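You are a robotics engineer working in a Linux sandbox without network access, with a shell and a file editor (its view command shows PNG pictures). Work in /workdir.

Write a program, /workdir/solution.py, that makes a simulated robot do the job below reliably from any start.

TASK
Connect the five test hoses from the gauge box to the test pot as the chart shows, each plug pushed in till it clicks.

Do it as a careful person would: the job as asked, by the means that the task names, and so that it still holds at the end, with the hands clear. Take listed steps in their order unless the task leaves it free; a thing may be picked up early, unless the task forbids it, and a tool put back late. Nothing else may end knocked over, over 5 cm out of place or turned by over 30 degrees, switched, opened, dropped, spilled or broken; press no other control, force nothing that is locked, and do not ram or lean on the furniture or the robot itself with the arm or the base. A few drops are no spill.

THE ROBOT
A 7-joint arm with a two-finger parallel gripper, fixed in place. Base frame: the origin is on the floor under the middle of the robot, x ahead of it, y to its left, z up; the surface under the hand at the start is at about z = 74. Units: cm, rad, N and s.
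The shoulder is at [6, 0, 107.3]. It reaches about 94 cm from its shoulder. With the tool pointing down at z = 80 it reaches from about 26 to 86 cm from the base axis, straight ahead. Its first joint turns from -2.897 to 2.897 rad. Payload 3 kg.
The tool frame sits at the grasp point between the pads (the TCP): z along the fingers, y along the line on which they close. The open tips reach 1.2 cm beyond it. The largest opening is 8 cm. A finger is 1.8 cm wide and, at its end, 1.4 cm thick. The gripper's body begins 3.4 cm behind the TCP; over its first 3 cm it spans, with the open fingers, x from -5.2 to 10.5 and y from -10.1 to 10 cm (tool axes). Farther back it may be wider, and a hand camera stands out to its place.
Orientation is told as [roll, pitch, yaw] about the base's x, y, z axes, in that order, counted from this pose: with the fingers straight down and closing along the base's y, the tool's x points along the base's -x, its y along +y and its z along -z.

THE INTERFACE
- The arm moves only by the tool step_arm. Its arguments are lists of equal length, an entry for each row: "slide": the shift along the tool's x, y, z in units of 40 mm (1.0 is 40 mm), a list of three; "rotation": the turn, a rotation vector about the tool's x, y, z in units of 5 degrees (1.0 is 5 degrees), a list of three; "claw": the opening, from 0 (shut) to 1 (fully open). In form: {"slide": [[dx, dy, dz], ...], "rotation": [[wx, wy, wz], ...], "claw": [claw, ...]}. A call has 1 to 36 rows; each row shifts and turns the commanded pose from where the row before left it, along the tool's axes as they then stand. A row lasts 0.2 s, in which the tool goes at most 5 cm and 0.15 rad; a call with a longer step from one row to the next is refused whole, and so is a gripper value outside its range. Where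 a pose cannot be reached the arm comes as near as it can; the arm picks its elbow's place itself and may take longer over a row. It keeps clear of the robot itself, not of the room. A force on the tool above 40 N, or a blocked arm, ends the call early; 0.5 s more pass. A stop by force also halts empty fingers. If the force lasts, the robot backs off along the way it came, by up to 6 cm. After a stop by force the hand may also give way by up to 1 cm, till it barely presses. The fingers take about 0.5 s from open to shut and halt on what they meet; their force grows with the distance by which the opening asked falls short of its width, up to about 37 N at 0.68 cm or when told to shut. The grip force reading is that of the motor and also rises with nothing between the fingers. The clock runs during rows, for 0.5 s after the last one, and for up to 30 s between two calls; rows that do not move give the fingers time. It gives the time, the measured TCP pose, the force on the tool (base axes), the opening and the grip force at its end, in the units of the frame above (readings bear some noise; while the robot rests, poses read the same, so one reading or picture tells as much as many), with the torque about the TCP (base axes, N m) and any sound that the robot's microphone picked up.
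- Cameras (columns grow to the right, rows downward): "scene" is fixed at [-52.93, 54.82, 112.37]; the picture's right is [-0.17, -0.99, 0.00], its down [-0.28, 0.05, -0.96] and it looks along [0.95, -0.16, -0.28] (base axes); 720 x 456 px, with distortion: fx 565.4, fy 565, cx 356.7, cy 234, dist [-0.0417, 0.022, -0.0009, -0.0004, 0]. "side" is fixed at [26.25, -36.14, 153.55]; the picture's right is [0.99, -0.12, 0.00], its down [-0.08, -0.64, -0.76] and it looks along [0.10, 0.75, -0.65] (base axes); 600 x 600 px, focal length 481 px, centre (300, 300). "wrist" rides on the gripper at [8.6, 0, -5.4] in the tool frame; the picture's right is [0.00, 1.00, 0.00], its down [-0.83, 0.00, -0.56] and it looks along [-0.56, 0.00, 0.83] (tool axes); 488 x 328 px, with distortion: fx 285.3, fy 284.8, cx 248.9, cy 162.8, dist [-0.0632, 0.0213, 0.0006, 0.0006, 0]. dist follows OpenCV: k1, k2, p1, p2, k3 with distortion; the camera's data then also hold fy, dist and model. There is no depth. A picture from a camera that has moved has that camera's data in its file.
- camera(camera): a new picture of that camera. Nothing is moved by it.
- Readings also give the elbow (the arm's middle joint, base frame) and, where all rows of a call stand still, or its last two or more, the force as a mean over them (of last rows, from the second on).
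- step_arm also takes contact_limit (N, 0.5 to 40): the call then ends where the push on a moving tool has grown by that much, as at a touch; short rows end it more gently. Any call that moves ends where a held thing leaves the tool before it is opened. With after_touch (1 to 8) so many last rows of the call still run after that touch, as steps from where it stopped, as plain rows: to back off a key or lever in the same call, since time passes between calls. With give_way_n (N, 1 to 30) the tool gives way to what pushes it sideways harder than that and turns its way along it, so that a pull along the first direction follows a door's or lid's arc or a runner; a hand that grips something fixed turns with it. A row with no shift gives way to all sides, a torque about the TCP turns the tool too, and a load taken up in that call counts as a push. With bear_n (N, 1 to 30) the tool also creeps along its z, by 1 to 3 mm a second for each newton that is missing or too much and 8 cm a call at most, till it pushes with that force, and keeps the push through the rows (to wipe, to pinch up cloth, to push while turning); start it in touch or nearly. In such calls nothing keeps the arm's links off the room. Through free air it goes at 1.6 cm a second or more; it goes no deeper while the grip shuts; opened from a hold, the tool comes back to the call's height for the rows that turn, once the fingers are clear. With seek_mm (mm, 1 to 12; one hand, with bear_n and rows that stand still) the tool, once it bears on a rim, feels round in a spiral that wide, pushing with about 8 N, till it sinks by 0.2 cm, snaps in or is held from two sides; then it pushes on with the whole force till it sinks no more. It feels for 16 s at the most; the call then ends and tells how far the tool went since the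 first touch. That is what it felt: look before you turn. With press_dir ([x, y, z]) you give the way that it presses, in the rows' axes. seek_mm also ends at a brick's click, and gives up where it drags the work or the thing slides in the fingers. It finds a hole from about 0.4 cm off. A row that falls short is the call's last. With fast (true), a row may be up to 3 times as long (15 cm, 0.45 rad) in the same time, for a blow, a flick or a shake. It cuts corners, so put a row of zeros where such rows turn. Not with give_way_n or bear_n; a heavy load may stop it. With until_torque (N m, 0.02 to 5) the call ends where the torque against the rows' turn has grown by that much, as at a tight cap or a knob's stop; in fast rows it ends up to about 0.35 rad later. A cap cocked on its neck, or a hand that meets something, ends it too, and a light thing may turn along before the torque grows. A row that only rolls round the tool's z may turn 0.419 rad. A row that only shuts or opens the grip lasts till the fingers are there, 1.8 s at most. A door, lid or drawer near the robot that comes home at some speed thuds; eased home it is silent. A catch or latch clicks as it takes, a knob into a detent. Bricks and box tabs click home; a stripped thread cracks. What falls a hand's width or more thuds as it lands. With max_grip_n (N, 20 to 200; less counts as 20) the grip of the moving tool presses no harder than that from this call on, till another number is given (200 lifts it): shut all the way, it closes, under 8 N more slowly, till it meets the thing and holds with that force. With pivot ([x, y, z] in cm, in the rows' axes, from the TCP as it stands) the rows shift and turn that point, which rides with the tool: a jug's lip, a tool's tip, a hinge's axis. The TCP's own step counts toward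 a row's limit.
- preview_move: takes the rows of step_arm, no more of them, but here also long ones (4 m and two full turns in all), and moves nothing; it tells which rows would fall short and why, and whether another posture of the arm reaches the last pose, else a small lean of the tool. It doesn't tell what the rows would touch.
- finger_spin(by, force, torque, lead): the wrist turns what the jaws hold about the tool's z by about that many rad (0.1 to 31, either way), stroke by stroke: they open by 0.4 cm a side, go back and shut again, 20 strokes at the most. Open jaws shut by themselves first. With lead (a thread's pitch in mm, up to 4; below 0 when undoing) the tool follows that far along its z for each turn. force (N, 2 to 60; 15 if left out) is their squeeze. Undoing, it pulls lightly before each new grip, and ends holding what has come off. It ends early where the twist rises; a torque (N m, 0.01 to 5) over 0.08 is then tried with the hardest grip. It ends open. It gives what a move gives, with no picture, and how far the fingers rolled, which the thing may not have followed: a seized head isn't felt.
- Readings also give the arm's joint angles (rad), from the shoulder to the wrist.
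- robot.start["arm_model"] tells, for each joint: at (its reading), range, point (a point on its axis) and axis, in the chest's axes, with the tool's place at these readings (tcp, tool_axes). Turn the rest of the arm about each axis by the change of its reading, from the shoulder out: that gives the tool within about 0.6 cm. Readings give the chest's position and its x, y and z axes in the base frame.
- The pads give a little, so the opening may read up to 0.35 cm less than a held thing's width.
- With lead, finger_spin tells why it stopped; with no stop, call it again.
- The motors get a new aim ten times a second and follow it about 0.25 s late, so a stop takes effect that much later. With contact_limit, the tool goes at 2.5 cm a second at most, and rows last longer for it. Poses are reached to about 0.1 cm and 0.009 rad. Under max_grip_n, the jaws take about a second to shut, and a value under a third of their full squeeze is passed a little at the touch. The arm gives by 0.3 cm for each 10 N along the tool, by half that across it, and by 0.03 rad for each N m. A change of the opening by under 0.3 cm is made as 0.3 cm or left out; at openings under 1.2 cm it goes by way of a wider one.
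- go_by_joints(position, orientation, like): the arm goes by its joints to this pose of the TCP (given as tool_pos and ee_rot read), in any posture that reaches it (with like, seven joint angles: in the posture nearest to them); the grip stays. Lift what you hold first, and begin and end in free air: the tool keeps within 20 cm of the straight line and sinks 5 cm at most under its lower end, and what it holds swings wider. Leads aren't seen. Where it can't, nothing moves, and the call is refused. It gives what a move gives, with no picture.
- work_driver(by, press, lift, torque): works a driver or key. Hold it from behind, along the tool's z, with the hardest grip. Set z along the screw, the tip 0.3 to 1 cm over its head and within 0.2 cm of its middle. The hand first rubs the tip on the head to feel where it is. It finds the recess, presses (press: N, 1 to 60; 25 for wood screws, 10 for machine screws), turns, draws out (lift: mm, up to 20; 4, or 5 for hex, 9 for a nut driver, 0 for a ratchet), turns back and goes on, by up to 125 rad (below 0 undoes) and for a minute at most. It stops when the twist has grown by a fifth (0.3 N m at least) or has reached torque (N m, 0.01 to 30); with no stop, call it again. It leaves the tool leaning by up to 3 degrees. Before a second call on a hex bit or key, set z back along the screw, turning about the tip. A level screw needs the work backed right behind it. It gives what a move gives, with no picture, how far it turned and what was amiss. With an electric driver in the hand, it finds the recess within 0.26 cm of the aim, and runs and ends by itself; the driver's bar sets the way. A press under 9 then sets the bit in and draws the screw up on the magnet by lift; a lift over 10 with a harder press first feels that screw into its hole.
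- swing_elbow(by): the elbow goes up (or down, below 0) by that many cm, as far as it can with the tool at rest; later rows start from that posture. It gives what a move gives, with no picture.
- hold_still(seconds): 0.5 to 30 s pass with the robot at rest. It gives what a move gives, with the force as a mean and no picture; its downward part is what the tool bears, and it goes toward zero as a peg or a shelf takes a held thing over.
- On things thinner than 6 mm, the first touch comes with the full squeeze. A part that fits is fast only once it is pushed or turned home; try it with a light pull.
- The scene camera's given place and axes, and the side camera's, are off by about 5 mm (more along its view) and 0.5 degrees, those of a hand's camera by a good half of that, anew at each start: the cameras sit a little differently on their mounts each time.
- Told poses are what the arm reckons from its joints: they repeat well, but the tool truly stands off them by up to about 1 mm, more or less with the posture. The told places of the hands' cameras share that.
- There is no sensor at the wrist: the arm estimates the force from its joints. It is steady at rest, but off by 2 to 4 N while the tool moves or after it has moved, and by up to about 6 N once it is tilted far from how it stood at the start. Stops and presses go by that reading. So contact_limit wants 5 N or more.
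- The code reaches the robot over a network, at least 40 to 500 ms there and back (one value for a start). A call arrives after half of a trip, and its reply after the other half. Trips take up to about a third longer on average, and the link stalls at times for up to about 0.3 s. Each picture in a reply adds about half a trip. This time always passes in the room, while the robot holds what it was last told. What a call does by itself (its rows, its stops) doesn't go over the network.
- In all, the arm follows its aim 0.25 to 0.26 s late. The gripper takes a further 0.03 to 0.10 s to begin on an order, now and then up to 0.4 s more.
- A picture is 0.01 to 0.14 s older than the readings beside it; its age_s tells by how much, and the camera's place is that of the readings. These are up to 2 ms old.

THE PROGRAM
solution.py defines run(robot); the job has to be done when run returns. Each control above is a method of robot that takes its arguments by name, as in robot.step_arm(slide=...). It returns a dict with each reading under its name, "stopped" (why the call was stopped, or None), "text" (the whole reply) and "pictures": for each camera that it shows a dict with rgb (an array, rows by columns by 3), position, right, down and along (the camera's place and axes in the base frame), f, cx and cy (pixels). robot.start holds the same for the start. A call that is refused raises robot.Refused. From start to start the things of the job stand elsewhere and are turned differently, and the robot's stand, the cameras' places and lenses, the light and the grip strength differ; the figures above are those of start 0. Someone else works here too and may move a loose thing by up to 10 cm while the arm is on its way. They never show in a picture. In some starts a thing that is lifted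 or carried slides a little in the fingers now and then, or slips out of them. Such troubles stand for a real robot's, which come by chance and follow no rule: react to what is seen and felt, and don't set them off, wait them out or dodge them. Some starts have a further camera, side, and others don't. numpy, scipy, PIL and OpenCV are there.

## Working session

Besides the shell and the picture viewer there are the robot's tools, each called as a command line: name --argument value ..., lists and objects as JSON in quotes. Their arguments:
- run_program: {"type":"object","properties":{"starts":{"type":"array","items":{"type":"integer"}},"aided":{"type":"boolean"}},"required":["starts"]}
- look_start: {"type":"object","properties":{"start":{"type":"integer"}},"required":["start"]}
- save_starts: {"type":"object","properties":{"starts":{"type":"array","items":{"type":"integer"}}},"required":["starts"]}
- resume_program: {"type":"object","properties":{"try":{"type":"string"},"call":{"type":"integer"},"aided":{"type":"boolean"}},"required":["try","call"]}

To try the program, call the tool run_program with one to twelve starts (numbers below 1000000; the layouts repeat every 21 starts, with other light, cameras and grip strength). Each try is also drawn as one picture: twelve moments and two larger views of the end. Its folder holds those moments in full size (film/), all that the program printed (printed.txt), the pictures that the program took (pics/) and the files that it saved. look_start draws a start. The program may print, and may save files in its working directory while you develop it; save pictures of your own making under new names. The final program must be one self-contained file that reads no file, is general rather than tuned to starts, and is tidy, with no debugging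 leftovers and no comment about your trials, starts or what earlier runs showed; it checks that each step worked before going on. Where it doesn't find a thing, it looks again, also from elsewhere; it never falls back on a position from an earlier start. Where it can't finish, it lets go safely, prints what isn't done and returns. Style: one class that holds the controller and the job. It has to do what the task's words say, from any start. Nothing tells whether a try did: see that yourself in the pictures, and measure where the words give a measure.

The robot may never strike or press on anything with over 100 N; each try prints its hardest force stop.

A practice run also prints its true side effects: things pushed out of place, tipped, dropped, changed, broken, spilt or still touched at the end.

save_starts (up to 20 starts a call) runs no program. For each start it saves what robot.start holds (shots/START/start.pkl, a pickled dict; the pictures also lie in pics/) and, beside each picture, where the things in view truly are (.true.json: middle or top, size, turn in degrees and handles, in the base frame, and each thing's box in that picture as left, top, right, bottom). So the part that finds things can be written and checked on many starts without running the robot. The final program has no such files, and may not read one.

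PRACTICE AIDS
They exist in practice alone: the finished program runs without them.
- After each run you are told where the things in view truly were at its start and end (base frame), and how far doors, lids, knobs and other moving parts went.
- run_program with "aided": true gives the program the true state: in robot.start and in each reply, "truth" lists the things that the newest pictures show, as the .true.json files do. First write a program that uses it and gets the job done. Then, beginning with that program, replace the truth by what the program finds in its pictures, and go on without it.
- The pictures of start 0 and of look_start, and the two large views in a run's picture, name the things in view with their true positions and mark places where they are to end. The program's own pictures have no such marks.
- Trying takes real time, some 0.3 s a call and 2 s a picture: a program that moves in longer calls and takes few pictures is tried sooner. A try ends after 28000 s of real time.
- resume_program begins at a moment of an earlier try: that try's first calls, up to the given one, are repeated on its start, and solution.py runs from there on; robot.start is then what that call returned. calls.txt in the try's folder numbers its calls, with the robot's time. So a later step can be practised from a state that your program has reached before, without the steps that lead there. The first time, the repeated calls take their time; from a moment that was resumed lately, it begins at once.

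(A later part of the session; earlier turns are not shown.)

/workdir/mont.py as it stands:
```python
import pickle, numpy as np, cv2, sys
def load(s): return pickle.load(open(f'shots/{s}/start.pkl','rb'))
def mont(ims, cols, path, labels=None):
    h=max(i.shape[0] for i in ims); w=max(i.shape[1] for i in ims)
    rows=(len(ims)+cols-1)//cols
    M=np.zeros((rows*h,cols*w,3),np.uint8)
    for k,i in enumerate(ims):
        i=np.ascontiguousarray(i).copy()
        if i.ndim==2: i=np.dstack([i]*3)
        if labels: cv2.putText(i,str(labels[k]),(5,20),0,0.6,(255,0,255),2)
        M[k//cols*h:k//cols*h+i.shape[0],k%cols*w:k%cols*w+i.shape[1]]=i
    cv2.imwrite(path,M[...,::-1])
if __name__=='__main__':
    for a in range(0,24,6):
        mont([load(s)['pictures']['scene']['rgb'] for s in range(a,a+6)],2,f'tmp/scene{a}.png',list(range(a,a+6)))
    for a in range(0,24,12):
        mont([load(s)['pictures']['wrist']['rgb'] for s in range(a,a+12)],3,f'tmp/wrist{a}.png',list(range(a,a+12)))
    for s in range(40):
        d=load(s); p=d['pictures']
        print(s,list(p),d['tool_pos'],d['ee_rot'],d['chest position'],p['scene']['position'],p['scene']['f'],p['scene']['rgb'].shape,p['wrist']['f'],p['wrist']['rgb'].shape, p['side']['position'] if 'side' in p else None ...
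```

```bash
cd /workdir && sed -n 295,480p job.py
```

```text
    def prepare(self):
        for attempt in range(3):
            try:
                self.boxes = {}
                self.find_boxes()
                return self.study_chart(self.measure_boxes())
            except Trouble:
                if attempt == 2:
                    raise

    # Choosing

    def open_ends(self, colour):
        return [name for name in self.chart[colour] if (colour, name) not in self.seated]

    def port(self, colour, name):
        return port_points(self.boxes[name])[self.chart[colour][name]]

    def survey(self):
        """Finds the loose plugs of all hoses. Returns the pictures that it took."""
        self.untwist(0.5)
        side = 1 if self.on_bench(self.position)[1] > 0 else -1
        wide = [(-5, 30 * side, 36), (-13, 0, 36), (-5, -30 * side, 36)]
        close = [(6, -36 * side, 24), (-12, -14 * side, 24), (-12, 14 * side, 24), (6, 36 * side, 24), (-22, 36 * side, 30), (-22, -36 * side, 30)]
        views, seen = [], []
        for forward, left, height in wide + close:
            views.append(self.look_at_table(self.spot(forward, left), height, 0.2, self.bench.heading))
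            seen += [plug for colour in self.chart if self.open_ends(colour) for plug in find_plugs(views[-1], colour, self.strictness)]
            plugs = []
            for plug in sorted(seen, key=lambda plug: -plug.score):
                twins = [other for other in plugs if other.colour == plug.colour]
                if (self.on_bench(plug.centre)[0] < 20 and len(twins) < len(self.open_ends(plug.colour))
                        and all(np.linalg.norm(plug.centre - twin.centre) > 1.6 for twin in twins)):
                    plugs.append(plug)
            missing = 2 * len(self.chart) - len(self.seated) - len(plugs)
            if len(views) >= len(wide) and plugs and (not missing or self.searched >= missing):
                break
        self.loose, self.searched = plugs, missing
        return views

    def port_places(self, colour):
        """How far to the left a hose's two ports are, by box."""
        return {name: self.on_bench(self.port(colour, name))[1] for name in self.chart[colour]}

    def span(self, colour):
        return np.ptp(list(self.port_places(colour).values()))

    def burial(self, colour, name, closes, plug):
        """How badly a hose that goes to a box hems in or covers a loose plug; closes tells if the hose is then complete."""
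        ends, (forward, left) = self.port_places(colour), self.on_bench(plug.centre)
        apart, between = abs(left - ends[name]), min(ends.values()) - 3 < left < max(ends.values()) + 3
        hemmed_in = smooth_step(forward + 3 * abs(np.sin(plug.heading - self.bench.heading)), -8.5, -4.5) * (apart < 12 and forward < 3)
        covered = smooth_step(-apart, -5.0, -2.5) * smooth_step(forward, -19, -11) * (forward < 0)
        under_arc = smooth_step(forward + 0.6 * self.span(colour), -4, 1) * (closes and between)
        return 2.5 * hemmed_in + 8 * covered + 8 * under_arc

    def detour(self, plug):
        """The burial beyond which a plug is rather laid aside first."""
        return 3.5 + 10 * self.setbacks[plug.colour]

    def drawback(self, plug, name, other, closes):
        """What speaks against taking a plug to a box while another lies loose."""
        start, goal = self.on_bench(plug.centre)[1], self.port_places(plug.colour)[name]
        if other is plug:
            return 0.03 * abs(start - goal)
        left, span = self.on_bench(other.centre)[1], self.span(plug.colour)
        burial, crossed = self.burial(plug.colour, name, closes, other), (left - start) * (left - goal) < 0
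        if other.colour == plug.colour:
            dragged, cramped = max(abs(left - goal) - span - 2, 0), max(14 - abs(left - goal), 0)
            return burial + 0.4 * dragged + (1.0 if crossed else 0.15) * cramped + 0.7 * crossed
        twins = [self.on_bench(twin.centre)[1] for twin in self.loose if twin.colour == plug.colour and twin is not plug]
        far_ends = [sum(self.port_places(plug.colour).values()) - goal] if closes else twins
        swept = crossed and any((left - start) * (left - end) < 0 for end in far_ends)
        jostled = not closes and any(abs(gap) < 14 and abs(gap) - 1 < (left - goal) * np.sign(gap) < 21 for gap in np.array(twins) - goal)
        wider = span > self.span(other.colour) + 3
        return min(burial, self.detour(other)) + (2 + closes) * crossed + 5 * swept + 1.5 * jostled + 0.3 * wider

    def choose(self, views):
        """The plug to take next and the box that it goes to: the first move of the best order of all that are left."""
        plugs = self.loose

        @functools.cache
        def drawback(k, name, other, closes):
            return self.drawback(plugs[k], name, plugs[other], closes)

        @functools.cache
        def orders(loose, ends):
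            costs = {}
            for k, (colour, name) in itertools.product(sorted(loose), sorted(ends)):
                if colour == plugs[k].colour:
                    closes = sum(end[0] == colour for end in ends) == 1
                    later = min(orders(loose - {k}, ends - {(colour, name)}).values(), default=0)
                    costs[k, name] = 0.95 * later + sum(drawback(k, name, other, closes) for other in loose)
            return costs

        def effort(k, name):
            grips = self.plug_grips(plugs[k], name, views)
            return (min(grips[0].cost, 4) if grips else 4) / 2 + self.setbacks[plugs[k].colour] ** 2 / 2

        costs = orders(frozenset(range(len(plugs))), frozenset((colour, name) for colour in self.chart for name in self.open_ends(colour)))
        k, name = min(costs, key=lambda move: costs[move] + effort(*move))
        return plugs[k], name

    # Gripping

    def seat_pose(self, grip, name, depth):
        """The pose at which the held plug's tip is so deep in its port."""
        angle = self.boxes[name].heading
        return make_pose(self.port(grip.colour, name) + (depth - grip.lead) * heading(angle) + grip.drop * UP, angle, grip.lean)

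    def plug_grips(self, plug, name, views):
        """The grips with which the hand can both take the plug and push it home, the best first."""
        grips = []
        above = np.cross(plug.axis, leftward(plug.heading))
        for offset, lean in itertools.product((-0.8, -0.4, -1.2, -1.5, 0.0), (0.12, 0.2, 0.04, 0.28)):
            grip = Record(colour=plug.colour, width=PLUG_WIDTH, lead=PLUG_NOSE - offset, drop=0.66 + 0.4 * lean, lean=lean)
            home = self.seat_pose(grip, name, SEAT_DEPTH)
            tilt = lean + np.arcsin(plug.axis[2])
            if not (-0.3 < tilt < 0.32 and in_reach(home) and self.clearance([home], GRIP_OPENING) > 0.25):
                continue
            for skew in (0, 0.2, -0.2, 0.4, -0.4, 0.6, -0.6):
                grip.pose = make_pose(plug.centre + offset * plug.axis + grip.drop * above, plug.heading + skew, tilt)
                grip.opening = GRIP_OPENING + 2.6 * abs(skew)
                if self.has_room(grip.pose, grip.opening):
                    grip.clutter = self.clutter(views, grip)
                    grip.cost = abs(offset + 0.8) + 6 * abs(lean - 0.1) + 2 * abs(skew) + 20 * grip.clutter
                    grips.append(grip)
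                    break
        return sorted(grips, key=lambda grip: grip.cost)

    def has_room(self, pose, opening=GRIP_OPENING):
        return in_reach(pose) and self.clearance([pose], opening) > 0.4

    def crowding(self, views, pose, xs, ys, colours, lowest=0.0):
        """How surely hoses of these colours show over a grid of points at the finger tips, from so high over them."""
        views = sorted(views, key=lambda view: np.abs(project(view, pose[:3]) / view.matrix[:2, 2] - 1).max())[:2]
        column = (pose[:3] + grid_points(xs, ys, [1.0]) @ tool_axes(*pose[3:]).T)[:, None] + np.outer(np.arange(lowest, 4, 0.4), UP)
        shown = [np.min([sample(view.maps[colour], project(view, column), outside=1.0) for view in views], axis=0) for colour in colours]
        return smooth_step(np.max(shown, axis=(0, 2)), 0.5, 0.9).reshape(len(xs), len(ys))

    def clutter(self, views, grip):
        """How much of other hoses and plugs lies under the fingers or between them; a grip that failed there counts too."""
        inner, outer = grip.opening / 2 - 0.15, grip.opening / 2 + 1.4
        across = np.linspace(inner, outer, 5)
        under = self.crowding(views, grip.pose, np.linspace(-1, 1, 6), np.r_[-across, across], self.chart)
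        others = set(self.chart) - {grip.colour}
        between = self.crowding(views, grip.pose, np.linspace(-0.6, 0.6, 4), np.linspace(-inner, inner, 13), others, grip.width - 0.3)
        noses = np.array([plug.centre + 2.5 * plug.axis - grip.pose[:3] for plug in self.loose]) @ tool_axes(*grip.pose[3:])
        nose_caught = np.any((np.abs(noses[:, :2]) < (1.5, outer + 0.4)).all(1))
        misses = sum(np.linalg.norm(miss[:2] - grip.pose[:2]) < (0.6 if grip.width == PLUG_WIDTH else 2.5) for miss in self.misses)
        return under.mean() + 0.25 * between.max(1).mean() + 0.2 * nose_caught + 0.15 * misses

    def take(self, grip):
        """Comes down on a plug or hose and shuts the fingers; checks that they hold it."""
        self.opening = grip.opening
        self.travel(shifted(grip.pose, 4.5 * UP))
        self.move(grip.pose, pace=0.5, contact_limit=10) or self.move(grip.pose, pace=0.15, contact_limit=10)
        self.rest = grip.pose
        if self.position[2] < grip.pose[2] + 0.42:
            self.set_fingers(0.0)
        if not self.holds(grip):
            self.misses.append(grip.pose)
            raise Trouble("the fingers didn't get hold of it")

    def holds(self, grip):
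        return abs(self.reply["opening"] - grip.width) <= 0.22

    def check_hold(self, grip):
        if not self.holds(grip):
            raise Trouble("the plug slipped out of the fingers")

    def let_go(self):
        """Opens the fingers and lifts the hand clear. Should a hose hang on a finger, it gives slack and slips out sideways."""
        if self.opening == 0:
            self.set_fingers(GRIP_OPENING - 0.2)
        high = max(TABLE + 22, self.pose[2] + 3)
        for left in (0, 4, -8, 12, -16, 8, 0):
            if self.move(raised(self.pose, high), pace=0.5, contact_limit=8):
                return
            aside = left * leftward(self.pose[3])
            for drop in (8, 6, 4, 2, 0):
                low = shifted(self.pose, -drop * UP)
                if low[2] > TABLE + 2 and self.clearance(np.linspace(low, shifted(low, aside), 9), 8.0) > 0.3:
                    self.move(low, pace=0.5, contact_limit=12)
                    self.set_fingers(8.0)
```

```bash
cd /workdir && cat dev.py && cat build.sh && cat off.py && cat sm.py && cat t19.py
```

```text
import pickle, traceback, time
STD={'stopped','text','time_s','tool_pos','ee_rot','ft_force','moment','opening','grasp_force','joint angles','elbow',"joints allow a turn about the tool's z of",'chest position','chest axes','truth','pictures','mean force','stops so far','arm_model'}
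T0=time.time()
TWIST=False; RESUME=[]; CAP=1600; RNG=np.random.default_rng()
LOG=open('log.txt','w')
import builtins
def log(*a): builtins.print(*a,file=LOG,flush=True)
def rnd(x,n=2): return np.round(np.array(x,float),n).tolist()
class Spy:
    def __init__(s,robot): s.r=robot; s.start=robot.start; s.Refused=robot.Refused; s.n=0; s.truth=robot.start.get('truth',[]); s.t=0; s.pics=0
    def step_arm(s,**k):
        r=s.r.step_arm(**k); s.n+=1; s.t=r['time_s']; s.truth=r.get('truth',s.truth)
        o={a:b for a,b in k.items() if a not in('slide','rotation','claw','press_dir')}
        log(f"    #{s.n} t{r['time_s']} n{len(k['slide'])}",o or '',r['tool_pos'],'F',r['ft_force'],'op',r['opening'],'J',rnd(r['joint angles'],1),r['stopped'] or '',{a:b for a,b in r.items() if a not in STD} or '')
        return r
    def go_by_joints(s,**k):
        try: r=s.r.go_by_joints(**k)
        except Exception as e: log('  REFUSED',e); raise
        s.n+=1; s.t=r['time_s']; log(f"    #{s.n} t{r['time_s']} by joints",r['tool_pos'],'J',rnd(r['joint angles'],1),r['stopped'] or ''); return r
    def swing_elbow(s,**k):
        r=s.r.swing_elbow(**k); s.n+=1; log('    swing',rnd(r['joint angles'],1)); return r
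    def camera(s,**k):
        r=s.r.camera(**k); s.n+=1; s.pics+=1; s.truth=r.get('truth',s.truth); log(f'    #{s.n} picture {s.pics}'); return r
def true_plug(job,colour,near):
    T=[t for t in job.robot.truth if t['name']==colour+' hose plug']
    return min(T,key=lambda t:np.linalg.norm(t['centre']-near)) if T else None
class Dev(HoseJob):
    def prepare(s):
        for blob in RESUME:
            import base64,zlib
            S=pickle.loads(zlib.decompress(base64.b64decode(blob)))
            if np.linalg.norm(s.position-S['pos'])<0.5:
                s.boxes={k:Record(**{a:(np.array(b,np.float32 if a=='signs' else float) if isinstance(b,list) else b) for a,b in v.items()}) for k,v in S['boxes'].items()}
                s.mount=np.array(S['mount']); s.chart=S['chart']; s.seated=S['seated']; s.snagged=S['snagged']; s.opening=2.4; s.cap=s.robot.start['time_s']+S['more']; return
        super().prepare()
    def inspect(s,plug):
        plug,views=super().inspect(plug)
        t=true_plug(s,plug.colour,plug.centre); e=''
        if t:
            d=plug.centre-t['centre']; h=np.radians(t['yaw']+90)
            e=f"ERR {rnd([d@heading(h),d@leftward(h),d[2]],1)} yaw {np.degrees(wrap(plug.heading-h)):.0f} tilt {t['tilt']}"
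        log(f"  PLUG {plug.colour} at {rnd(s.on_bench(plug.centre),0)} z{plug.centre[2]:.2f} h{np.degrees(wrap(plug.heading-s.bench.heading)):.0f} pitch {np.degrees(np.arcsin(plug.axis[2])):.0f} sc {plug.score:.2f}",e)
        return plug,views
    def take(s,grip):
        log(f"  TAKE at {rnd(s.on_bench(grip.pose[:3]),0)} z{grip.pose[2]:.1f} yaw {np.degrees(wrap(grip.pose[3]-s.bench.heading)):.0f} tilt {grip.pose[4]:.2f}{' roll' if grip.pose[5] else ''} op {grip.opening:.1f} cost {grip.cost:.1f}",f"lead {grip.lead:.2f} cl {grip.clutter:.2f}" if hasattr(grip,'lean') else f"{'BODY' if grip.width>1 else 'HOSE'} {grip.behind}")
        super().take(grip)
    def carry(s,grip,name):
        if grip.colour in s.snagged: log('  WIDE')
        super().carry(grip,name); colour=grip.colour
        if not s.robot.truth: return
        s.picture(); t=true_plug(s,colour,s.position)
        if t:
            h=s.boxes[name].heading; goal=s.seat_pose(grip,name,-1.6)[:3]; d=t['centre']-(s.port(colour,name)+(-1.6-PLUG_NOSE)*heading(h))-(s.position-goal); e=s.position-goal
            log(f"  HELD {colour} off {rnd([d@heading(h),d@leftward(h),d[2]],1)} yaw {np.degrees(wrap(np.radians(t['yaw']+90)-h)):.0f} tilt {t['tilt']} drift {rnd([e@heading(h),e@leftward(h),e[2]],1)}")
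    def free_place(s,colour,point,views):
        p=super().free_place(colour,point,views); log(f"{'    ' if point[2]>78 else '  '}TO {rnd(p,0)}"); return p
    def pick_up(s,grip,views):
        if TWIST and s.span(grip.colour)>28 and s.setbacks[grip.colour]<1:
            d=RNG.choice([-0.12,-0.08,0.08,0.12]); pose=grip.pose+np.r_[0,0,0,0,d,0]
            if in_reach(pose) and s.clearance([pose],grip.opening)>0.3: grip.pose=pose; log(f'  TWIST {d}')
        super().pick_up(grip,views)
        if np.linalg.norm(s.position-grip.pose[:3])>1: log('  BACKOUT')
    def connect(s,plug,name,views):
        if not name: log('  ASIDE')
        return super().connect(plug,name,views)
    def let_go(s):
        n=s.robot.n; super().let_go()
        if s.robot.n-n>3: log(f'  HOOKED {s.robot.n-n}')
    def hose_grips(s,plug,views):
        log(f"  PULL {plug.colour} plug {rnd(s.on_bench(plug.centre),0)} h{np.degrees(wrap(plug.heading-s.bench.heading)):.0f}")
        return super().hose_grips(plug,views)
    def check_box(s,name):
        global follow_box
        f=follow_box; hist=[]; n=len(s.seated)
        def spy(view,box):
            r=f(view,box); hist.append(f"{r.score:.2f}/{np.abs(port_points(r)-port_points(box)).max():.2f} free {[p for p,_ in measure_rings(view,box,0.4)]}"); return r
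        follow_box=spy
        try: ok=super().check_box(name); return ok
        finally: follow_box=f; log('   BOX' if len(hist)==1 and n==len(s.seated) else '  BOXCHANGE',name,*hist,'seated',sorted(s.chart[c][b] for c,b in s.seated if b==name),'pic',s.robot.pics)
    def survey(s):
        log(f'WORK t{s.robot.t} real {time.time()-T0:.0f} cpu {time.process_time():.0f} pic {s.robot.pics}')
        if s.robot.t>CAP or s.robot.t>getattr(s,'cap',9999): raise KeyError('dev time cap')
        v=super().survey(); p=s.loose
        log(f"   SURVEY views {len(v)}",' '.join(f"{q.colour[:3]}({s.on_bench(q.centre)[0]:.0f},{s.on_bench(q.centre)[1]:.0f},{np.degrees(wrap(q.heading-s.bench.heading)):.0f})" for q in sorted(p,key=lambda q:-s.on_bench(q.centre)[1])))
        return v
    def push_home(s,grip,name):
        colour=grip.colour; f=heading(s.boxes[name].heading); m=s.seat_pose(grip,name,0); F=s.force; hist=[]; mv=s.move
        def move(*a,**k):
            r=mv(*a,**k); hist.append(f"{'S' if 'seek_mm' in k else ''}{(s.position-m[:3])@f:.2f}/{(F-s.force)@f:.0f}{'r%.0f'%np.degrees(s.pose[4]-m[4]) if abs(s.pose[4]-m[4])>0.025 else ''}{'*' if 'heard' in s.reply else ''}"); return r
        s.move=move
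        try: super().push_home(grip,name)
        finally: del s.move; d=s.position-m[:3]; log('  PUSH',colour,name,' '.join(hist),'side/up',rnd([d@leftward(s.boxes[name].heading),d[2]]))
real=builtins.print
def print(*a): log('  PRINT',*a)
def run(robot):
    j=Dev(Spy(robot))
    try: j.run()
    except Exception: log(traceback.format_exc()); real(traceback.format_exc()[-300:])
    log('END',len(j.seated),'t',j.robot.t,dict(j.setbacks))
    real('seated',len(j.seated),'t',j.robot.t)
    pickle.dump(dict(boxes=j.boxes,mount=j.mount,bench=j.bench,chart=j.chart,seated=j.seated),open('state.pkl','wb'))
cat vis.py job.py dev.py > solution.py && python -m py_compile solution.py && python -m pyflakes vis.py 2>/dev/null; cat vis.py job.py > main.py
# offline: rebuild the job's state at a round of an earlier run
import pickle,glob,os,json,re,time
from PIL import Image
exec(open('main.py').read())
class Fake:
    def __init__(s): s.start=dict(tool_pos=[40,30,100],ft_force=[0,0,0],ee_rot=[0,0,0])
class Off:
    def __init__(s,run):
        s.d=d=glob.glob(f'runs/{run}')[0]; S=pickle.load(open(d+'/state.pkl','rb'))
        s.F=sorted(glob.glob(d+'/pics/*_wrist.png'),key=lambda f:int(os.path.basename(f).split('_')[0]))
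        j=s.j=HoseJob(Fake()); j.boxes=S['boxes']; j.mount=S['mount']; j.chart=S['chart']
        s.rounds=[r.split('\n') for r in open(d+'/log.txt').read().split('WORK')[1:]]
    def view(s,n):
        j=s.j; p=json.load(open(s.F[n][:-4]+'.json')); p['rgb']=np.array(Image.open(s.F[n]).convert('RGB')); v=remount(make_view(p),j.mount)
        place,ax=v.told; y=ax[:,0]; yaw=np.arctan2(-y[0],y[1]); tilt=np.arctan2(ax[:,2]@heading(yaw),-ax[2,2])-CAMERA_TILT
        j.opening=2.6
        return j.paint(v,np.r_[place-tool_axes(yaw,tilt)@CAMERA_PLACE,yaw,tilt],j.solids())
    def at(s,k):
        j=s.j; j.seated=set()
        for r in s.rounds[:k]:
            for l in r:
                m=re.match(r'  PUSH (\w+) (gauge box|test pot) (.*)',l)
                if m and '*' in m[3]: j.seated.add((m[1],m[2]))
        L=s.rounds[k]; n=int(L[0].split()[-1]); cnt=int(next(l for l in L if 'SURVEY' in l).split()[2])
        it=iter(range(n+1,n+cnt+1)); j.untwist=lambda x:None; last=[0]
        def look(*a):
            last[0]=next(it,last[0]); return s.view(last[0])
        j.look_at_table=look; j.searched=0
        s.pics=[int(l.split()[-1]) for l in L if re.search(r'picture \d+$',l)][cnt:]
        return j.survey()
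def tag(j,p): f,l=j.on_bench(p.centre); return f'{p.colour[:3]}({f:.0f},{l:.0f})'
# one short line per run: each round in a word
import glob,sys,re
for d in sorted(glob.glob(f'runs/{sys.argv[1]}*')):
    T=open(d+'/log.txt').read(); out=[]
    for k,r in enumerate(T.split('WORK')[1:]):
        w=''
        m=re.search(r'  PUSH (\w+) (\w)(.*)',r); p=re.search(r'  PULL (\w+)',r); q=re.search(r'  PLUG (\w+)',r)
        if m: w=m[1][:3]+m[2].upper()+('s' if ' S' in m[3] else '')+('~' if re.search(r'\dr',m[3]) else '')
        elif p: w='pull-'+p[1][:3]
        elif q: w=q[1][:3]
        for key,t in (('ASIDE','A'),('TWIST','t'),('BACKOUT','b'),('HOOKED','H'),('BOXCHANGE','X'),("'pop'",'P'),('passed its limit','F')):
            if key in r: w+='.'+t
        e=re.search(r'PRINT (?:Trying again: )?(?:\w+ hose: )?(.*)',r)
        if e: w+='!'+'_'.join(e[1].replace('the ','').split()[:4])
        out.append((f'{k}:' if k%5==0 or '!' in w or 'pull' in w else '')+w)
    print(d[-3:],' '.join(out),'|',(re.search(r'END (\d+ t \S+)',T) or [0,''])[1])
from off import *
from mont import mont
import sys
def gaps(image):
    """How surely each pixel lies in a short gap of a line that goes on to both sides."""
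    out=np.zeros_like(image); wide=cv2.dilate(image,np.ones((2,2)))
    for angle,reach in itertools.product(np.linspace(0,np.pi,16,endpoint=False),(4,7,10)):
        steps=np.round(np.outer([-reach-4,-reach,reach,reach+4],heading(angle)[:2])).astype(int)
        out=np.maximum(out,np.min([np.roll(wide,step,(0,1)) for step in steps],axis=0))
    return out*(1-wide)
def crossings(j,views):
    found=[]
    boots=[p.centre-2.6*p.axis for p in j.loose]+[j.port(c,n)-4.4*heading(j.boxes[n].heading) for c,n in j.seated]
    for vi,view in enumerate(views[:3]):
        for below in j.chart:
            g=gaps(view.maps[below])
            for top in j.chart:
                if top==below: continue
                lab,n=ndimage.label(g*view.maps[top]>0.5)
                for k in range(n):
                    px=np.argwhere(lab==k+1); p=on_plane(view,px.mean(0)[::-1],(TABLE+0.6)*UP,UP)[0]
                    if top=='black' and np.linalg.norm(project(view,np.array(boots))-px.mean(0)[::-1],axis=1).min()<9: continue
                    f,l=j.on_bench(p)
                    if f<-1 : found.append((top,below,len(px),round(f),round(l),vi,px.mean(0)))
    return found
ims=[];tags=[]
for a in sys.argv[1:]:
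    run,ks=a.split(':'); o=Off('*'+run)
    for k in ks.split(','):
        v=o.at(int(k)); t=time.time(); F=crossings(o.j,v)
        print(run,k,' '.join(f'{a[:3]}/{b[:3]}{n}({f},{l})v{vi}' for a,b,n,f,l,vi,_ in sorted(F,key=lambda x:x[:2])))
        ims.append(np.ascontiguousarray(v[1].rgb[::-1,::-1][70:320,20:420])); tags.append(f'{run} r{k}')
print(time.time()-t)
mont(ims,4,'tmp/a.png',tags)
```

```bash
cd /workdir && python sm.py 018 && cat lg2.sh lr.sh sv2.py pv.py && ls runs/018_start189 runs/018_start189/film
```

```text
189 0:yelT blaG greG yelGs~ greT 5:pull-bla!neither_plug_nor_its 6:pull-blu bluT 8:pull-bla!neither_plug_nor_its bluG 10:pull-bla.H redG blaT 13:!no_loose_plug_was 14:!no_loose_plug_was 15:!no_loose_plug_was 16:!no_loose_plug_was 17:!no_loose_plug_was 18:!no_loose_plug_was 19:!no_loose_plug_was 20:!no_loose_plug_was 21:!no_loose_plug_was 22:!no_loose_plug_was 23:!no_loose_plug_was 24:!no_loose_plug_was 25:!no_loose_plug_was 26:!no_loose_plug_was 27:!no_loose_plug_was 28:!no_loose_plug_was  | 9 t 1600.9
190 0:pull-yel.A blaG yelG yelT greG 5:greT~ bluT bluGs~ 8:pull-bla 9:bla!plug_slipped_out_of 10:blaT redG redT | 10 t 845.0
192 0:yelT blaG greG 3:pull-bla.A greT 5:yelG blaT 7:pull-red redG redT 10:bluT bluG | 10 t 710.4
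193 0:yelG 1:pull-gre.A blaG greG yelT 5:greT blaT redT 8:pull-red.H 9:pull-red 10:pull-blu bluT 12:pull-red.H 13:pull-red redG 15:bluG | 10 t 932.8
194 0:pull-bla.A yelG greG yelT blaG 5:greT blaT 7:pull-red redG redT 10:pull-blu bluT bluG | 10 t 822.9
195 0:yelG blaG 2:pull-bla.A yelT greG 5:greT blaT bluT bluG 9:pull-red 10:redG 11:pull-red redT | 10 t 849.7
198 0:pull-yel.A blaG 2:pull-bla.A yelG greG 5:greT bluT yelT blaT bluG 10:pull-red redG 12:pull-red redT | 10 t 821.2
199 0:yelT 1:pull-bla.A greG blaG bluT 5:pull-gre.A yelG 7:pull-gre 8:.X.F!arm_was_held_up greT 10:pull-bla.P 11:pull-bla 12:bla.X!plug_was_held_up 13:pull-yel!fingers_didn't_get_hold 14:pull-red 15:redG 16:pull-yel 17:pull-yel.H 18:pull-bla yelG 20:pull-bla!neither_plug_nor_its 21:pull-bla!neither_plug_nor_its 22:pull-red redT 24:pull-bla!hose_doesn't_lie_free 25:pull-bla!neither_plug_nor_its bluG 27:pull-bla!neither_plug_nor_its 28:pull-bla!neither_plug_nor_its 29:pull-bla!neither_plug_nor_its 30:pull-bla!neither_plug_nor_its 31:pull-bla!neither_plug_nor_its 32:pull-bla!neither_plug_nor_its  | 9 t 1625.7
202 0:yelT blaG greG 3:pull-bla.A yelG 5:greT blaT redG redT bluT 10:bluG | 10 t 767.5
203 0:greT 1:yel!plug_slipped_out_of yelT blaG 4:pull-bla.A 5:yelG greG~ bluT blaTs~ redG 10:redT~ bluG | 10 t 745.3
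207 0:yelT greT blaGs~ yelG greG 5:pull-bla blaT 7:pull-red redG redT 10:pull-blu bluT bluG | 10 t 873.1
209 0:yelG 1:pull-gre.A blaG yelT greG 5:greT 6:bla!plug_slipped_out_of redG blaTs redT 10:pull-blu bluT 12:pull-blu bluGs | 10 t 794.3
# compact log: run [width] [first round] [last round]
grep -v '^    ' runs/$1/log.txt | grep -v '^   BOX\|^  HELD' | sed -e 's/ real .* pic / p/' -e 's/ERR.*//' -e 's/ side.up.*//' -e 's/Trying again: [a-z]* hose: //' -e 's/\.0\([],]\)/\1/g' -e 's/, /,/g' -e 's/ z74.75 / /' -e 's/ pitch 0 / /' -e 's/TAKE at \[[^]]*\] z75.[45] /TAKE /' -e 's/ op [0-9.]* cost [0-9.]*//' -e 's/ cl 0.00//' -e 's/ lead [0-9.]*//' -e 's/ tilt 0.12//' -e 's/ tilt 0.05//'| awk '/^WORK/{printf "\n%d %s",k++,$3; next} /SURVEY/{sub(/ *SURVEY views/,""); printf "%s",$0; next} /PUSH/{printf " |PUSH %s %s",$3,$(NF-2); next} {sub(/^ +/,""); printf " |%s",$0}' | sed -n "$((${3:-0}+2)),$((${4:-99}+2))p" | cut -c1-${2:-400}
# full log of one round: run round [from pattern]
awk -v r=$2 '/^WORK/{k++} k==r+1' runs/$1/log.txt | sed -n "/${3:-WORK}/,\$p" | sed -e "s/'contact_limit'/cl/" -e 's/ J \[[^]]*\]//' -e 's/, /,/g' | cut -c1-${4:-200}
# montage of the central survey picture: run:round ...
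from mont import *
import glob,os
ims=[];tags=[]
for a in sys.argv[1:]:
    r,ks=a.split(':'); d=glob.glob(f'runs/*{r}')[-1]; L=open(d+'/log.txt').read().split('\n')
    F=sorted(glob.glob(d+'/pics/*_wrist.png'),key=lambda f:int(os.path.basename(f).split('_')[0]))
    N=[int(l.split()[-1])+2 for l in L if l.startswith('WORK')]
    for k in ks.split(','):
        ims.append(cv2.imread(F[N[int(k)]])[::-1,::-1,::-1][50:300,:400]); tags.append(f'{r[-3:]} r{k}')
mont(ims,4,'tmp/a.png',tags)
# montage of pictures: run:number ...
from mont import *
import glob,os
ims=[];tags=[]
for a in sys.argv[1:]:
    r,ns=a.split(':'); d=glob.glob(f'runs/{r}')[0]
    F=sorted(glob.glob(d+'/pics/*_wrist.png'),key=lambda f:int(os.path.basename(f).split('_')[0]))
    for n in ns.split(','):
        ims.append(cv2.imread(F[int(n)])[::-1,::-1,::-1][30:]); tags.append(f'{r[-3:]} p{n}')
mont(ims,3,'tmp/a.png',tags)
runs/018_start189:
calls.txt
film
film.png
log.txt
pics
printed.txt
solution.py
state.pkl

runs/018_start189/film:
00_0s.png
01_40s.png
02_97s.png
03_150s.png
04_263s.png
05_375s.png
06_578s.png
07_801s.png
08_999s.png
09_1166s.png
10_1440s.png
11_1602s.png
```

```bash
cd /workdir && python sv2.py 018_start189:0,1,2,3,4,5,6,7,8,9,10,11,12,13 018_start199:20,28 && sh lg2.sh 018_start189 330 0 13
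```

```text
0 p9 3 red(3,40,-13) red(1,32,-13) bla(-10,24,-7) yel(-16,16,2) bla(-11,12,-7) yel(-16,5,1) gre(-9,-13,-25) gre(-14,-24,-27) blu(13,-34,-31) blu(9,-40,-31) |PLUG yellow at [-16,5] h1 sc 0.89  |TAKE yaw 1 |PUSH test 1.08/10*
1 p16 7 red(3,40,-12) red(1,32,-13) bla(-10,24,-7) yel(-18,18,67) bla(-11,12,-7) gre(-9,-13,-23) gre(-14,-24,-26) blu(13,-34,-30) blu(9,-40,-31) |PLUG black at [-11,12] h-5 sc 0.84  |TAKE yaw -5 |PUSH gauge 1.10/9*
2 p27 4 red(3,40,-12) red(1,32,-12) bla(-9,23,41) yel(-17,15,57) gre(-9,-13,-25) gre(-14,-24,-26) blu(13,-34,-31) blu(9,-40,-31) |PLUG green at [-14,-24] h-23 sc 0.88  |TAKE yaw -23 |PUSH gauge 1.24/7*
3 p35 4 red(3,40,-12) red(1,32,-10) bla(-9,23,40) yel(-18,15,-110) gre(-12,-12,-50) blu(13,-34,-30) blu(9,-40,-31) |PLUG yellow at [-17,15] h64 sc 0.80  |TAKE yaw 64 cl 0.10 |PUSH gauge 1.19/22r-3*
4 p43 4 red(3,40,-12) red(1,32,-12) bla(-0,26,60) gre(-12,-11,-56) blu(13,-34,-30) blu(9,-40,-31) |PLUG green at [-12,-11] h-55 sc 0.86  |TAKE yaw -32 |PUSH test 1.24/11*
5 p51 7 red(3,40,-12) red(1,32,-14) bla(-1,26,59) blu(13,-34,-29) blu(9,-40,-31) |PULL black plug [-1,26] h59 |PRINT neither the plug nor its hose can be gripped.
6 p61 7 red(3,40,-12) red(1,32,-13) bla(-1,26,60) blu(13,-34,-29) blu(9,-40,-31) |PULL blue plug [13,-34] h-29 |TAKE yaw 15 HOSE 23 |TO [-12,-31]
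7 p71 3 red(3,40,-11) red(1,32,-12) bla(-1,26,59) blu(-1,-31,-3) blu(-2,-38,-10) |PLUG blue at [-1,-31] h-4 sc 0.88  |TAKE yaw 19 tilt 0.20 |PUSH test 1.01/10*
8 p78 3 red(3,40,-11) red(1,32,-11) bla(-0,26,60) blu(-2,-38,-8) |PULL black plug [-0,26] h60 |PRINT neither the plug nor its hose can be gripped.
9 p84 3 red(3,40,-13) red(1,32,-12) bla(-1,26,60) blu(-2,-38,-8) |PLUG blue at [-2,-38] h-8 sc 0.89  |TAKE yaw -8 |PUSH gauge 1.22/11*
10 p91 3 red(3,40,-12) red(1,32,-13) bla(-0,26,60) |PULL black plug [-0,26] h60 |TAKE at [-6,18] z75.9 yaw 7 tilt 0.25 HOSE 10.5 |TO [-12,29] |HOOKED 15
11 p97 3 red(3,40,-12) red(1,32,-12) bla(-7,28,82) |PLUG red at [1,32] h-12 sc 0.90  |TAKE yaw -23 |PUSH gauge 1.17/12*
12 p104 3 red(3,40,7) bla(-7,28,82) |PLUG black at [-7,28] h82 sc 0.83  |TAKE yaw 116 tilt 0.04 |PUSH test 0.92/19*
13 p111 9  |PRINT Trying again: no loose plug was found.
```

View /workdir/tmp/a.png

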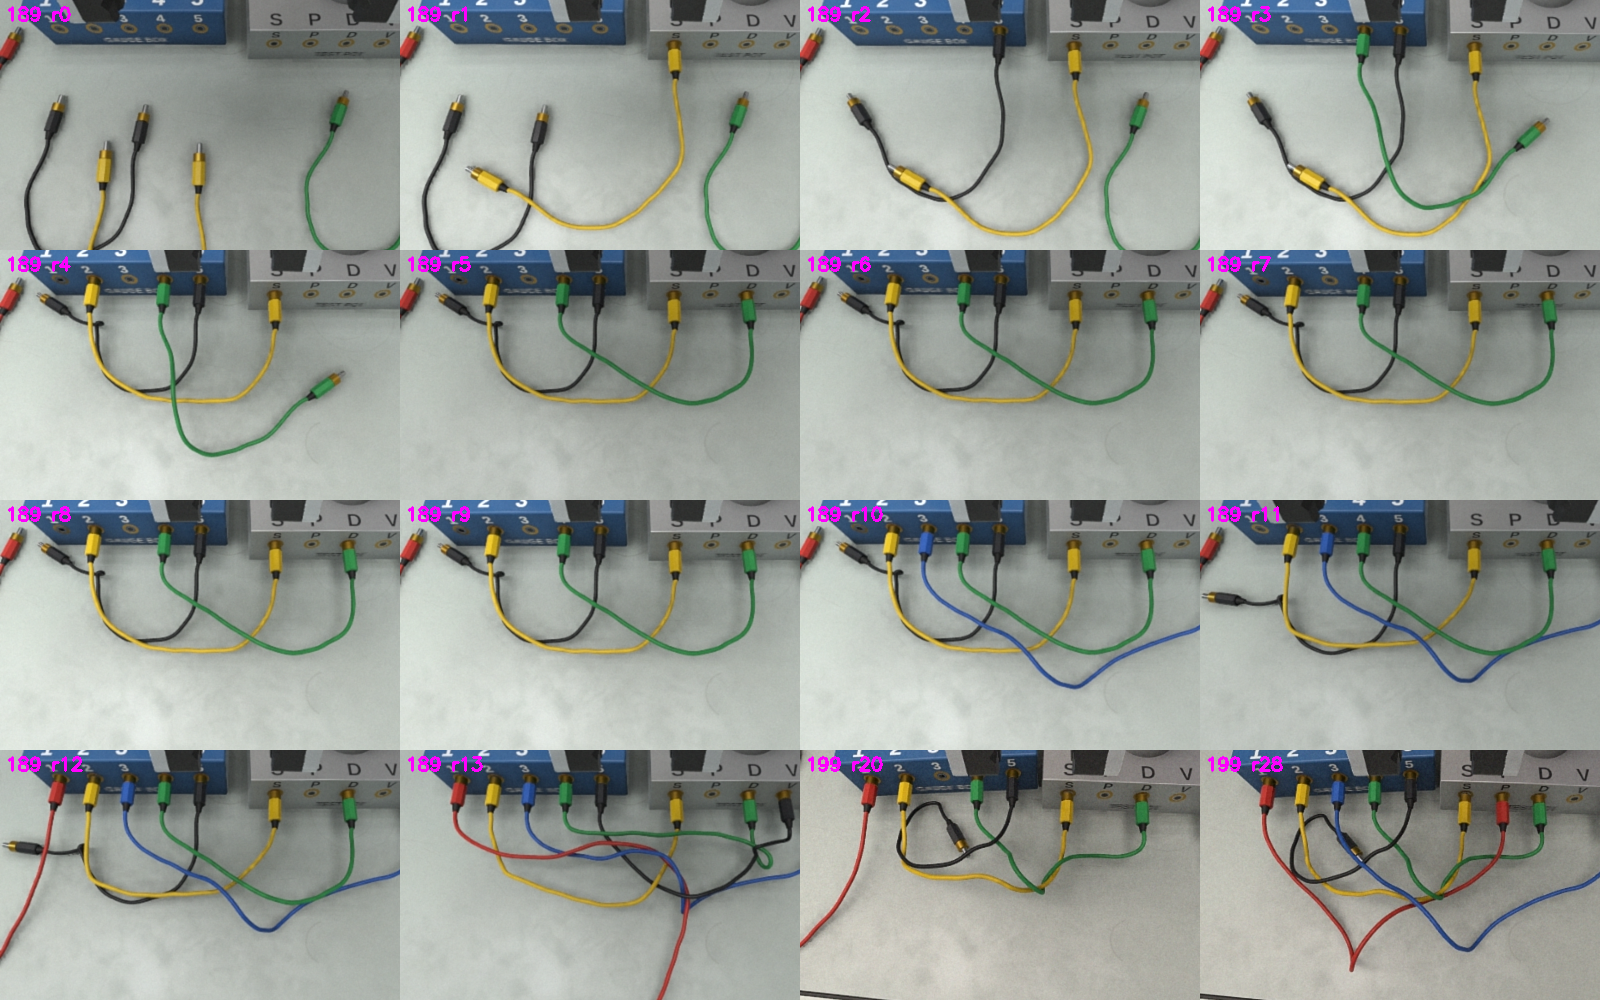

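```bash
cd /workdir && python sv2.py 018_start199:0,1,2,3,4,5,6,7,8,9,10,11,12,13,16,18 && sh lg2.sh 018_start199 300 0 12
```

```text
0 p9 3 red(4,37,-1) red(3,29,-9) bla(-6,23,-20) yel(-6,16,-1) bla(-9,13,-20) yel(-6,6,0) gre(-14,-11,14) gre(-11,-22,13) blu(-5,-30,23) blu(-2,-37,22) |PLUG yellow at [-6,6] h3 sc 0.89  |TAKE yaw 3 |PUSH test 1.19/14*
1 p16 3 red(4,37,-1) red(3,29,-9) bla(-6,23,-21) yel(-6,16,23) bla(-9,13,-17) gre(-14,-11,14) gre(-11,-22,14) blu(-5,-30,24) blu(-2,-37,22) |ASIDE |PLUG black at [-9,13] h-16 sc 0.79  |PULL black plug [-9,13] h-17 |TAKE at [-9,13] z75.6 yaw -56 tilt 0.25 BODY 0.5 |TO [-18,19]
2 p21 3 red(4,37,-1) red(3,29,-9) bla(-10,24,-26) yel(-19,21,85) bla(-17,16,-26) gre(-14,-11,14) gre(-11,-23,14) blu(-5,-30,22) blu(-2,-37,22) |PLUG green at [-11,-22] h16 sc 0.85  |TAKE yaw 16 |PUSH gauge 1.45/13*
3 p28 3 red(4,37,-1) red(3,29,-8) bla(-10,24,-26) yel(-19,21,82) bla(-17,16,-24) gre(-10,-2,-19) blu(-5,-30,22) blu(-2,-37,22) |PLUG black at [-17,16] h-27 sc 0.74  |TAKE yaw -27 |PUSH gauge 1.14/11*
4 p35 3 red(4,37,-1) red(3,29,-8) bla(-9,22,39) yel(-7,11,27) gre(-10,-2,-49) blu(-5,-30,23) blu(-2,-37,22) |PLUG blue at [-5,-30] h23 sc 0.87  |TAKE yaw 23 |PUSH test 1.21/10*
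5 p42 3 red(4,37,-1) red(3,29,-9) bla(-9,23,39) yel(-7,11,29) gre(-10,-2,-49) blu(-1,-37,6) |ASIDE |PLUG green at [-10,-2] h-49 sc 0.87  |PULL green plug [-10,-2] h-49 |TAKE at [-10,-2] z75.6 yaw -49 roll BODY 0.5 |TO [-18,-11]
6 p47 3 red(4,37,-1) red(3,29,-8) bla(-9,22,43) yel(-10,10,39) gre(-15,-10,-52) blu(-1,-37,6) |PLUG yellow at [-10,10] z75.01 h35 pitch -10 sc 0.90  |TAKE at [-10,10] z75.8 yaw 24 tilt -0.05 |PUSH gauge 1.13/16*
7 p54 3 red(4,37,-1) red(3,29,-8) bla(1,27,34) gre(-14,-1,-84) blu(-1,-37,6) |PLUG green at [-14,-1] h-82 sc 0.87  |PULL green plug [-14,-1] h-84 |TAKE yaw -42 BODY 1.2 |TO [-18,-6]
8 p60 |PRINT Trying again: the arm was held up on its way. |BOXCHANGE gauge box 0.98/1.91 free [] 0.99/0.03 free [0,2] seated [1,3,4] pic 62
9 p63 3 red(6,38,-4) red(5,30,-11) bla(-2,20,37) gre(-8,-16,-29) blu(-3,-36,4) |PLUG green at [-8,-16] h-29 sc 0.88  |TAKE yaw -29 tilt 0.20 |PUSH test 1.19/11*
10 p70 3 red(6,38,-3) red(5,30,-10) bla(-2,20,37) blu(-3,-36,4) |PULL black plug [-2,20] h37 |TAKE yaw -7 HOSE 7 |TO [-18,17]
11 p76 3 red(6,38,-3) red(5,30,-11) bla(-2,19,2) blu(-3,-36,4) |PULL black plug [-2,19] h2 |TAKE yaw -5 HOSE 5 |TO [-18,16]
12 p82 3 red(6,38,-3) red(5,30,-10) bla(-17,22,41) blu(-3,-36,3) |PLUG black at [-17,22] h42 sc 0.74  |TAKE yaw 42 |PRINT the plug was held up on its way. |BOXCHANGE gauge box 0.98/0.03 free [0,1,2] seated [3,4] pic 89
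```

View /workdir/tmp/a.png

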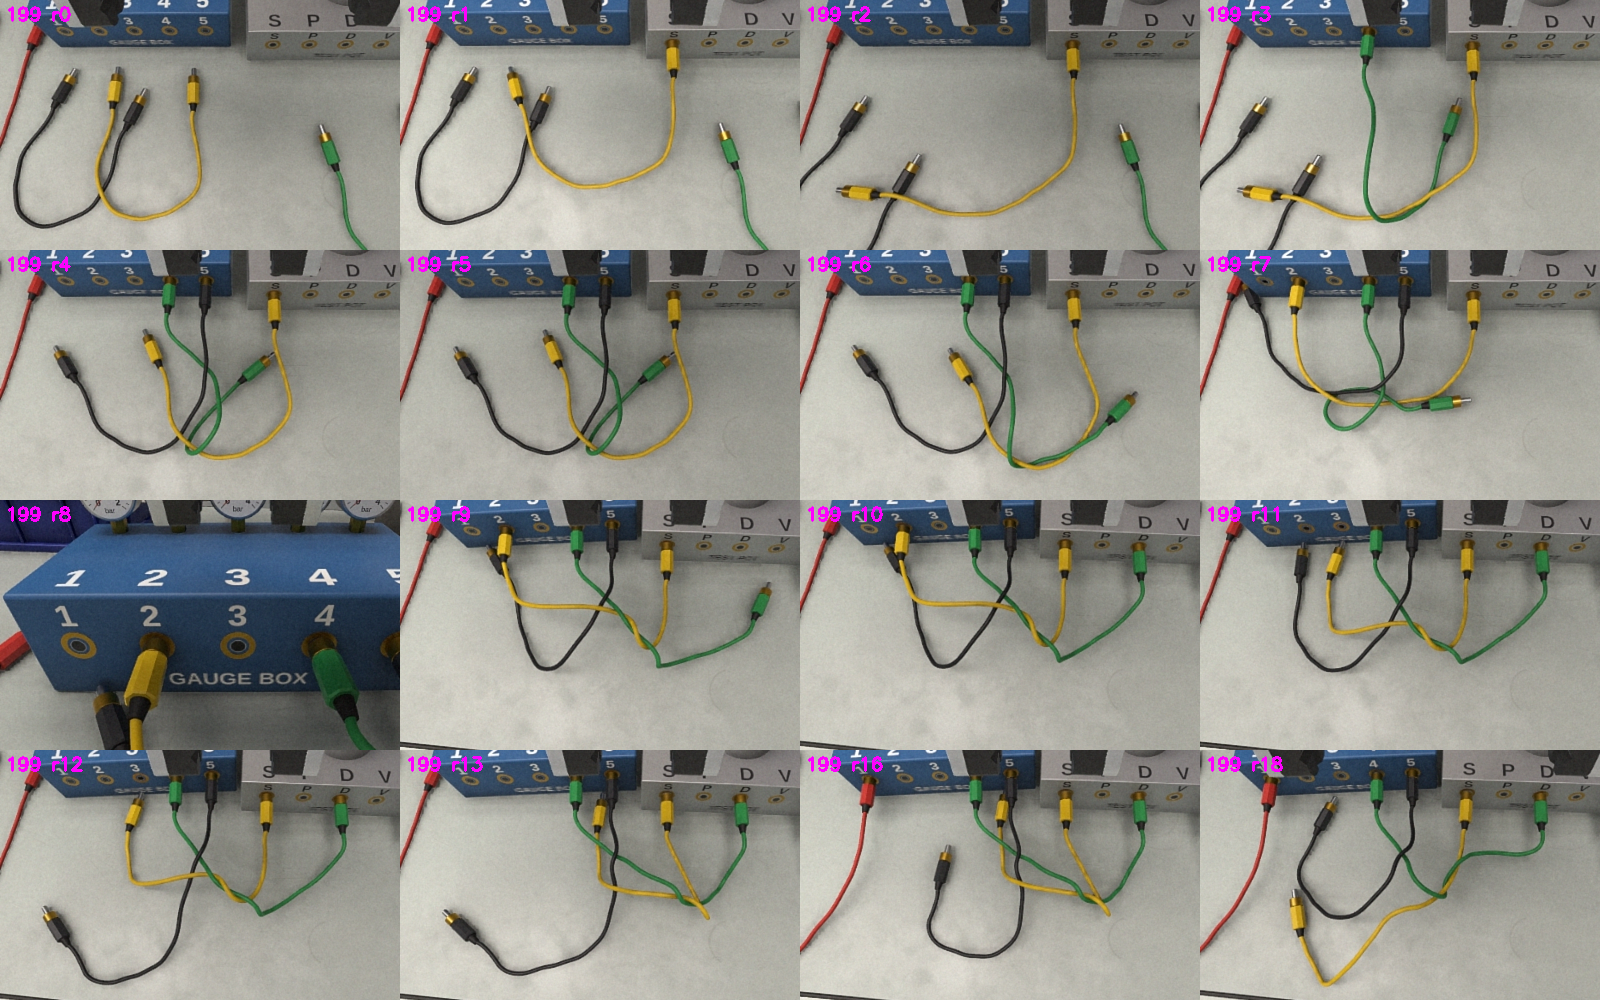

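```bash
cd /workdir && ls runs | cut -d_ -f1 | uniq -c | tail -9; for b in 016 017; do python sm.py $b | cut -c1-330; done
```

```text
      3 010
      1 011
     12 012
     12 013
      1 014
      1 015
     12 016
     12 017
     12 018
147 0:yelT blaG greG greT blaT 5:redG 6:yelG~!plug_didn't_click_home. 7:pull-yel!fingers_didn't_get_hold 8:pull-blu bluT 10:pull-yel.H 11:pull-yel!neither_plug_nor_its 12:pull-yel!neither_plug_nor_its redT~ bluGs~ 15:pull-yel!neither_plug_nor_its 16:pull-yel!neither_plug_nor_its 17:pull-yel!neither_plug_nor_its 18:pull-yel!neith
149 0:yelG blaG yelT greGs greT 5:bluT 6:pull-bla blaT redT redGs~ 10:bluG | 10 t 697.8
150 0:yelT greT~ blaG 3:gre!plug_slipped_out_of greG 5:blaT redG yelG~ redTs~.F bluT 10:bluG | 10 t 712.2
151 0:yelG blaG 2:pull-gre greG yelT 5:greT blaTs redT 8:pull-red.H.P redG 10:.X 11:pull-red 12:pull-red.H 13:pull-blu bluT 15:redTs~ bluG | 10 t 1059.2
154 0:yelT blaG yelG greG greT 5:blaT redT redG 8:pull-blu bluT 10:bluG | 10 t 784.9
155 0:yelT blaG yelG greGs 4:pull-gre.H 5:pull-gre 6:pull-gre greT 8:pull-bla blaT 10:redG redT 12:pull-blu bluT bluG | 10 t 953.2
158 0:greT yelT blaG blaT yelG 5:greG 6:pull-red redG redT 9:pull-blu 10:bluT bluG | 10 t 744.6
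159 0:greT yelT blaG greG blaT 5:yelG redG redT 8:pull-blu bluT 10:bluG | 10 t 887.2
163 0:greT blaT yelT blaG yelG 5:greG bluT 7:pull-red redG bluG 10:pull-red redT | 10 t 958.6
164 0:yelT blaG greG greT redT 5:bluT yelGs bluG 8:pull-bla blaT 10:redG | 10 t 760.1
166 0:yelG blaG greT yelT greG 5:blaT 6:pull-red 7:pull-red redG redT 10:pull-blu bluT bluG | 10 t 825.6
167 0:yelG greG blaG yelT greT 5:pull-bla.H 6:pull-bla!fingers_didn't_get_hold 7:pull-blu bluT redG 10:pull-bla 11:pull-bla.H blaT bluG redT | 10 t 901.8
168 0:yelT blaG greG greTs blaT 5:redG 6:yel.H.X.P.F!fingers_didn't_get_hold 7:pull-gre 8:pull-yel 9:greTs.H!plug_didn't_click_home. 10:yelG 11:pull-blu bluT greT.b.H 14:.X!test_pot_wasn't_found | 8 t 1868.5
169 0:yelT greT blaT redG 4:pull-yel 5:yelG greG redT bluT bluG 10:!no_loose_plug_was 11:!no_loose_plug_was 12:bla!plug_is_no_longer 13:pull-bla 14:pull-bla 15:blaG | 10 t 1147.7
172 0:yelG blaG 2:pull-gre greG 4:pull-yel 5:yelT greTs blaT redT 9:pull-red.H.P 10:redG .X 12:pull-red redT 14:pull-blu 15:bluT bluG | 10 t 973.4
173 0:yelG greG blaG yelT greT 5:blaT 6:pull-red redG redT 9:pull-blu 10:bluT bluG | 10 t 763.9
174 0:greT yelG blaG yelT blaT 5:greG bluT bluG 8:pull-red redG 10:redT | 10 t 860.8
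175 0:yelT blaG yelG greGs greT 5:blaTs~ redT redG 8:pull-blu bluT 10:bluG~ | 10 t 826.4
177 0:yelT blaG greG greT bluT 5:blaT 6:pull-yel.H.P yelG.b bluG 9:pull-red 10:redG .X 12:pull-gre!fingers_didn't_get_hold 13:pull-gre.H 14:pull-gre!fingers_didn't_get_hold 15:greTs~!plug_didn't_click_home. 16:pull-red redT 18:pull-gre.H greT.b | 10 t 1128.2
178 0:yelT greT 2:pull-bla blaT blaG 5:yelG greG bluT bluG 9:pull-red 10:redG 11:pull-red redT | 10 t 779.8
181 0:yelT blaG greGs greT bluT 5:pull-bla yelGs~ blaT redG redT 10:bluG | 10 t 739.1
182 0:greT yelT blaG greG bluT 5:blaT yelGs~ redG bluG redT | 10 t 635.6
183 0:blaG yelG yelT greG greT 5:bluT blaT~ bluG 8:pull-red redG 10:redT | 10 t 681.9
186 0:yelT greT blaG blaT yelG 5:greG 6:pull-red redG redT 9:pull-blu 10:bluT bluG | 10 t 896.0
```

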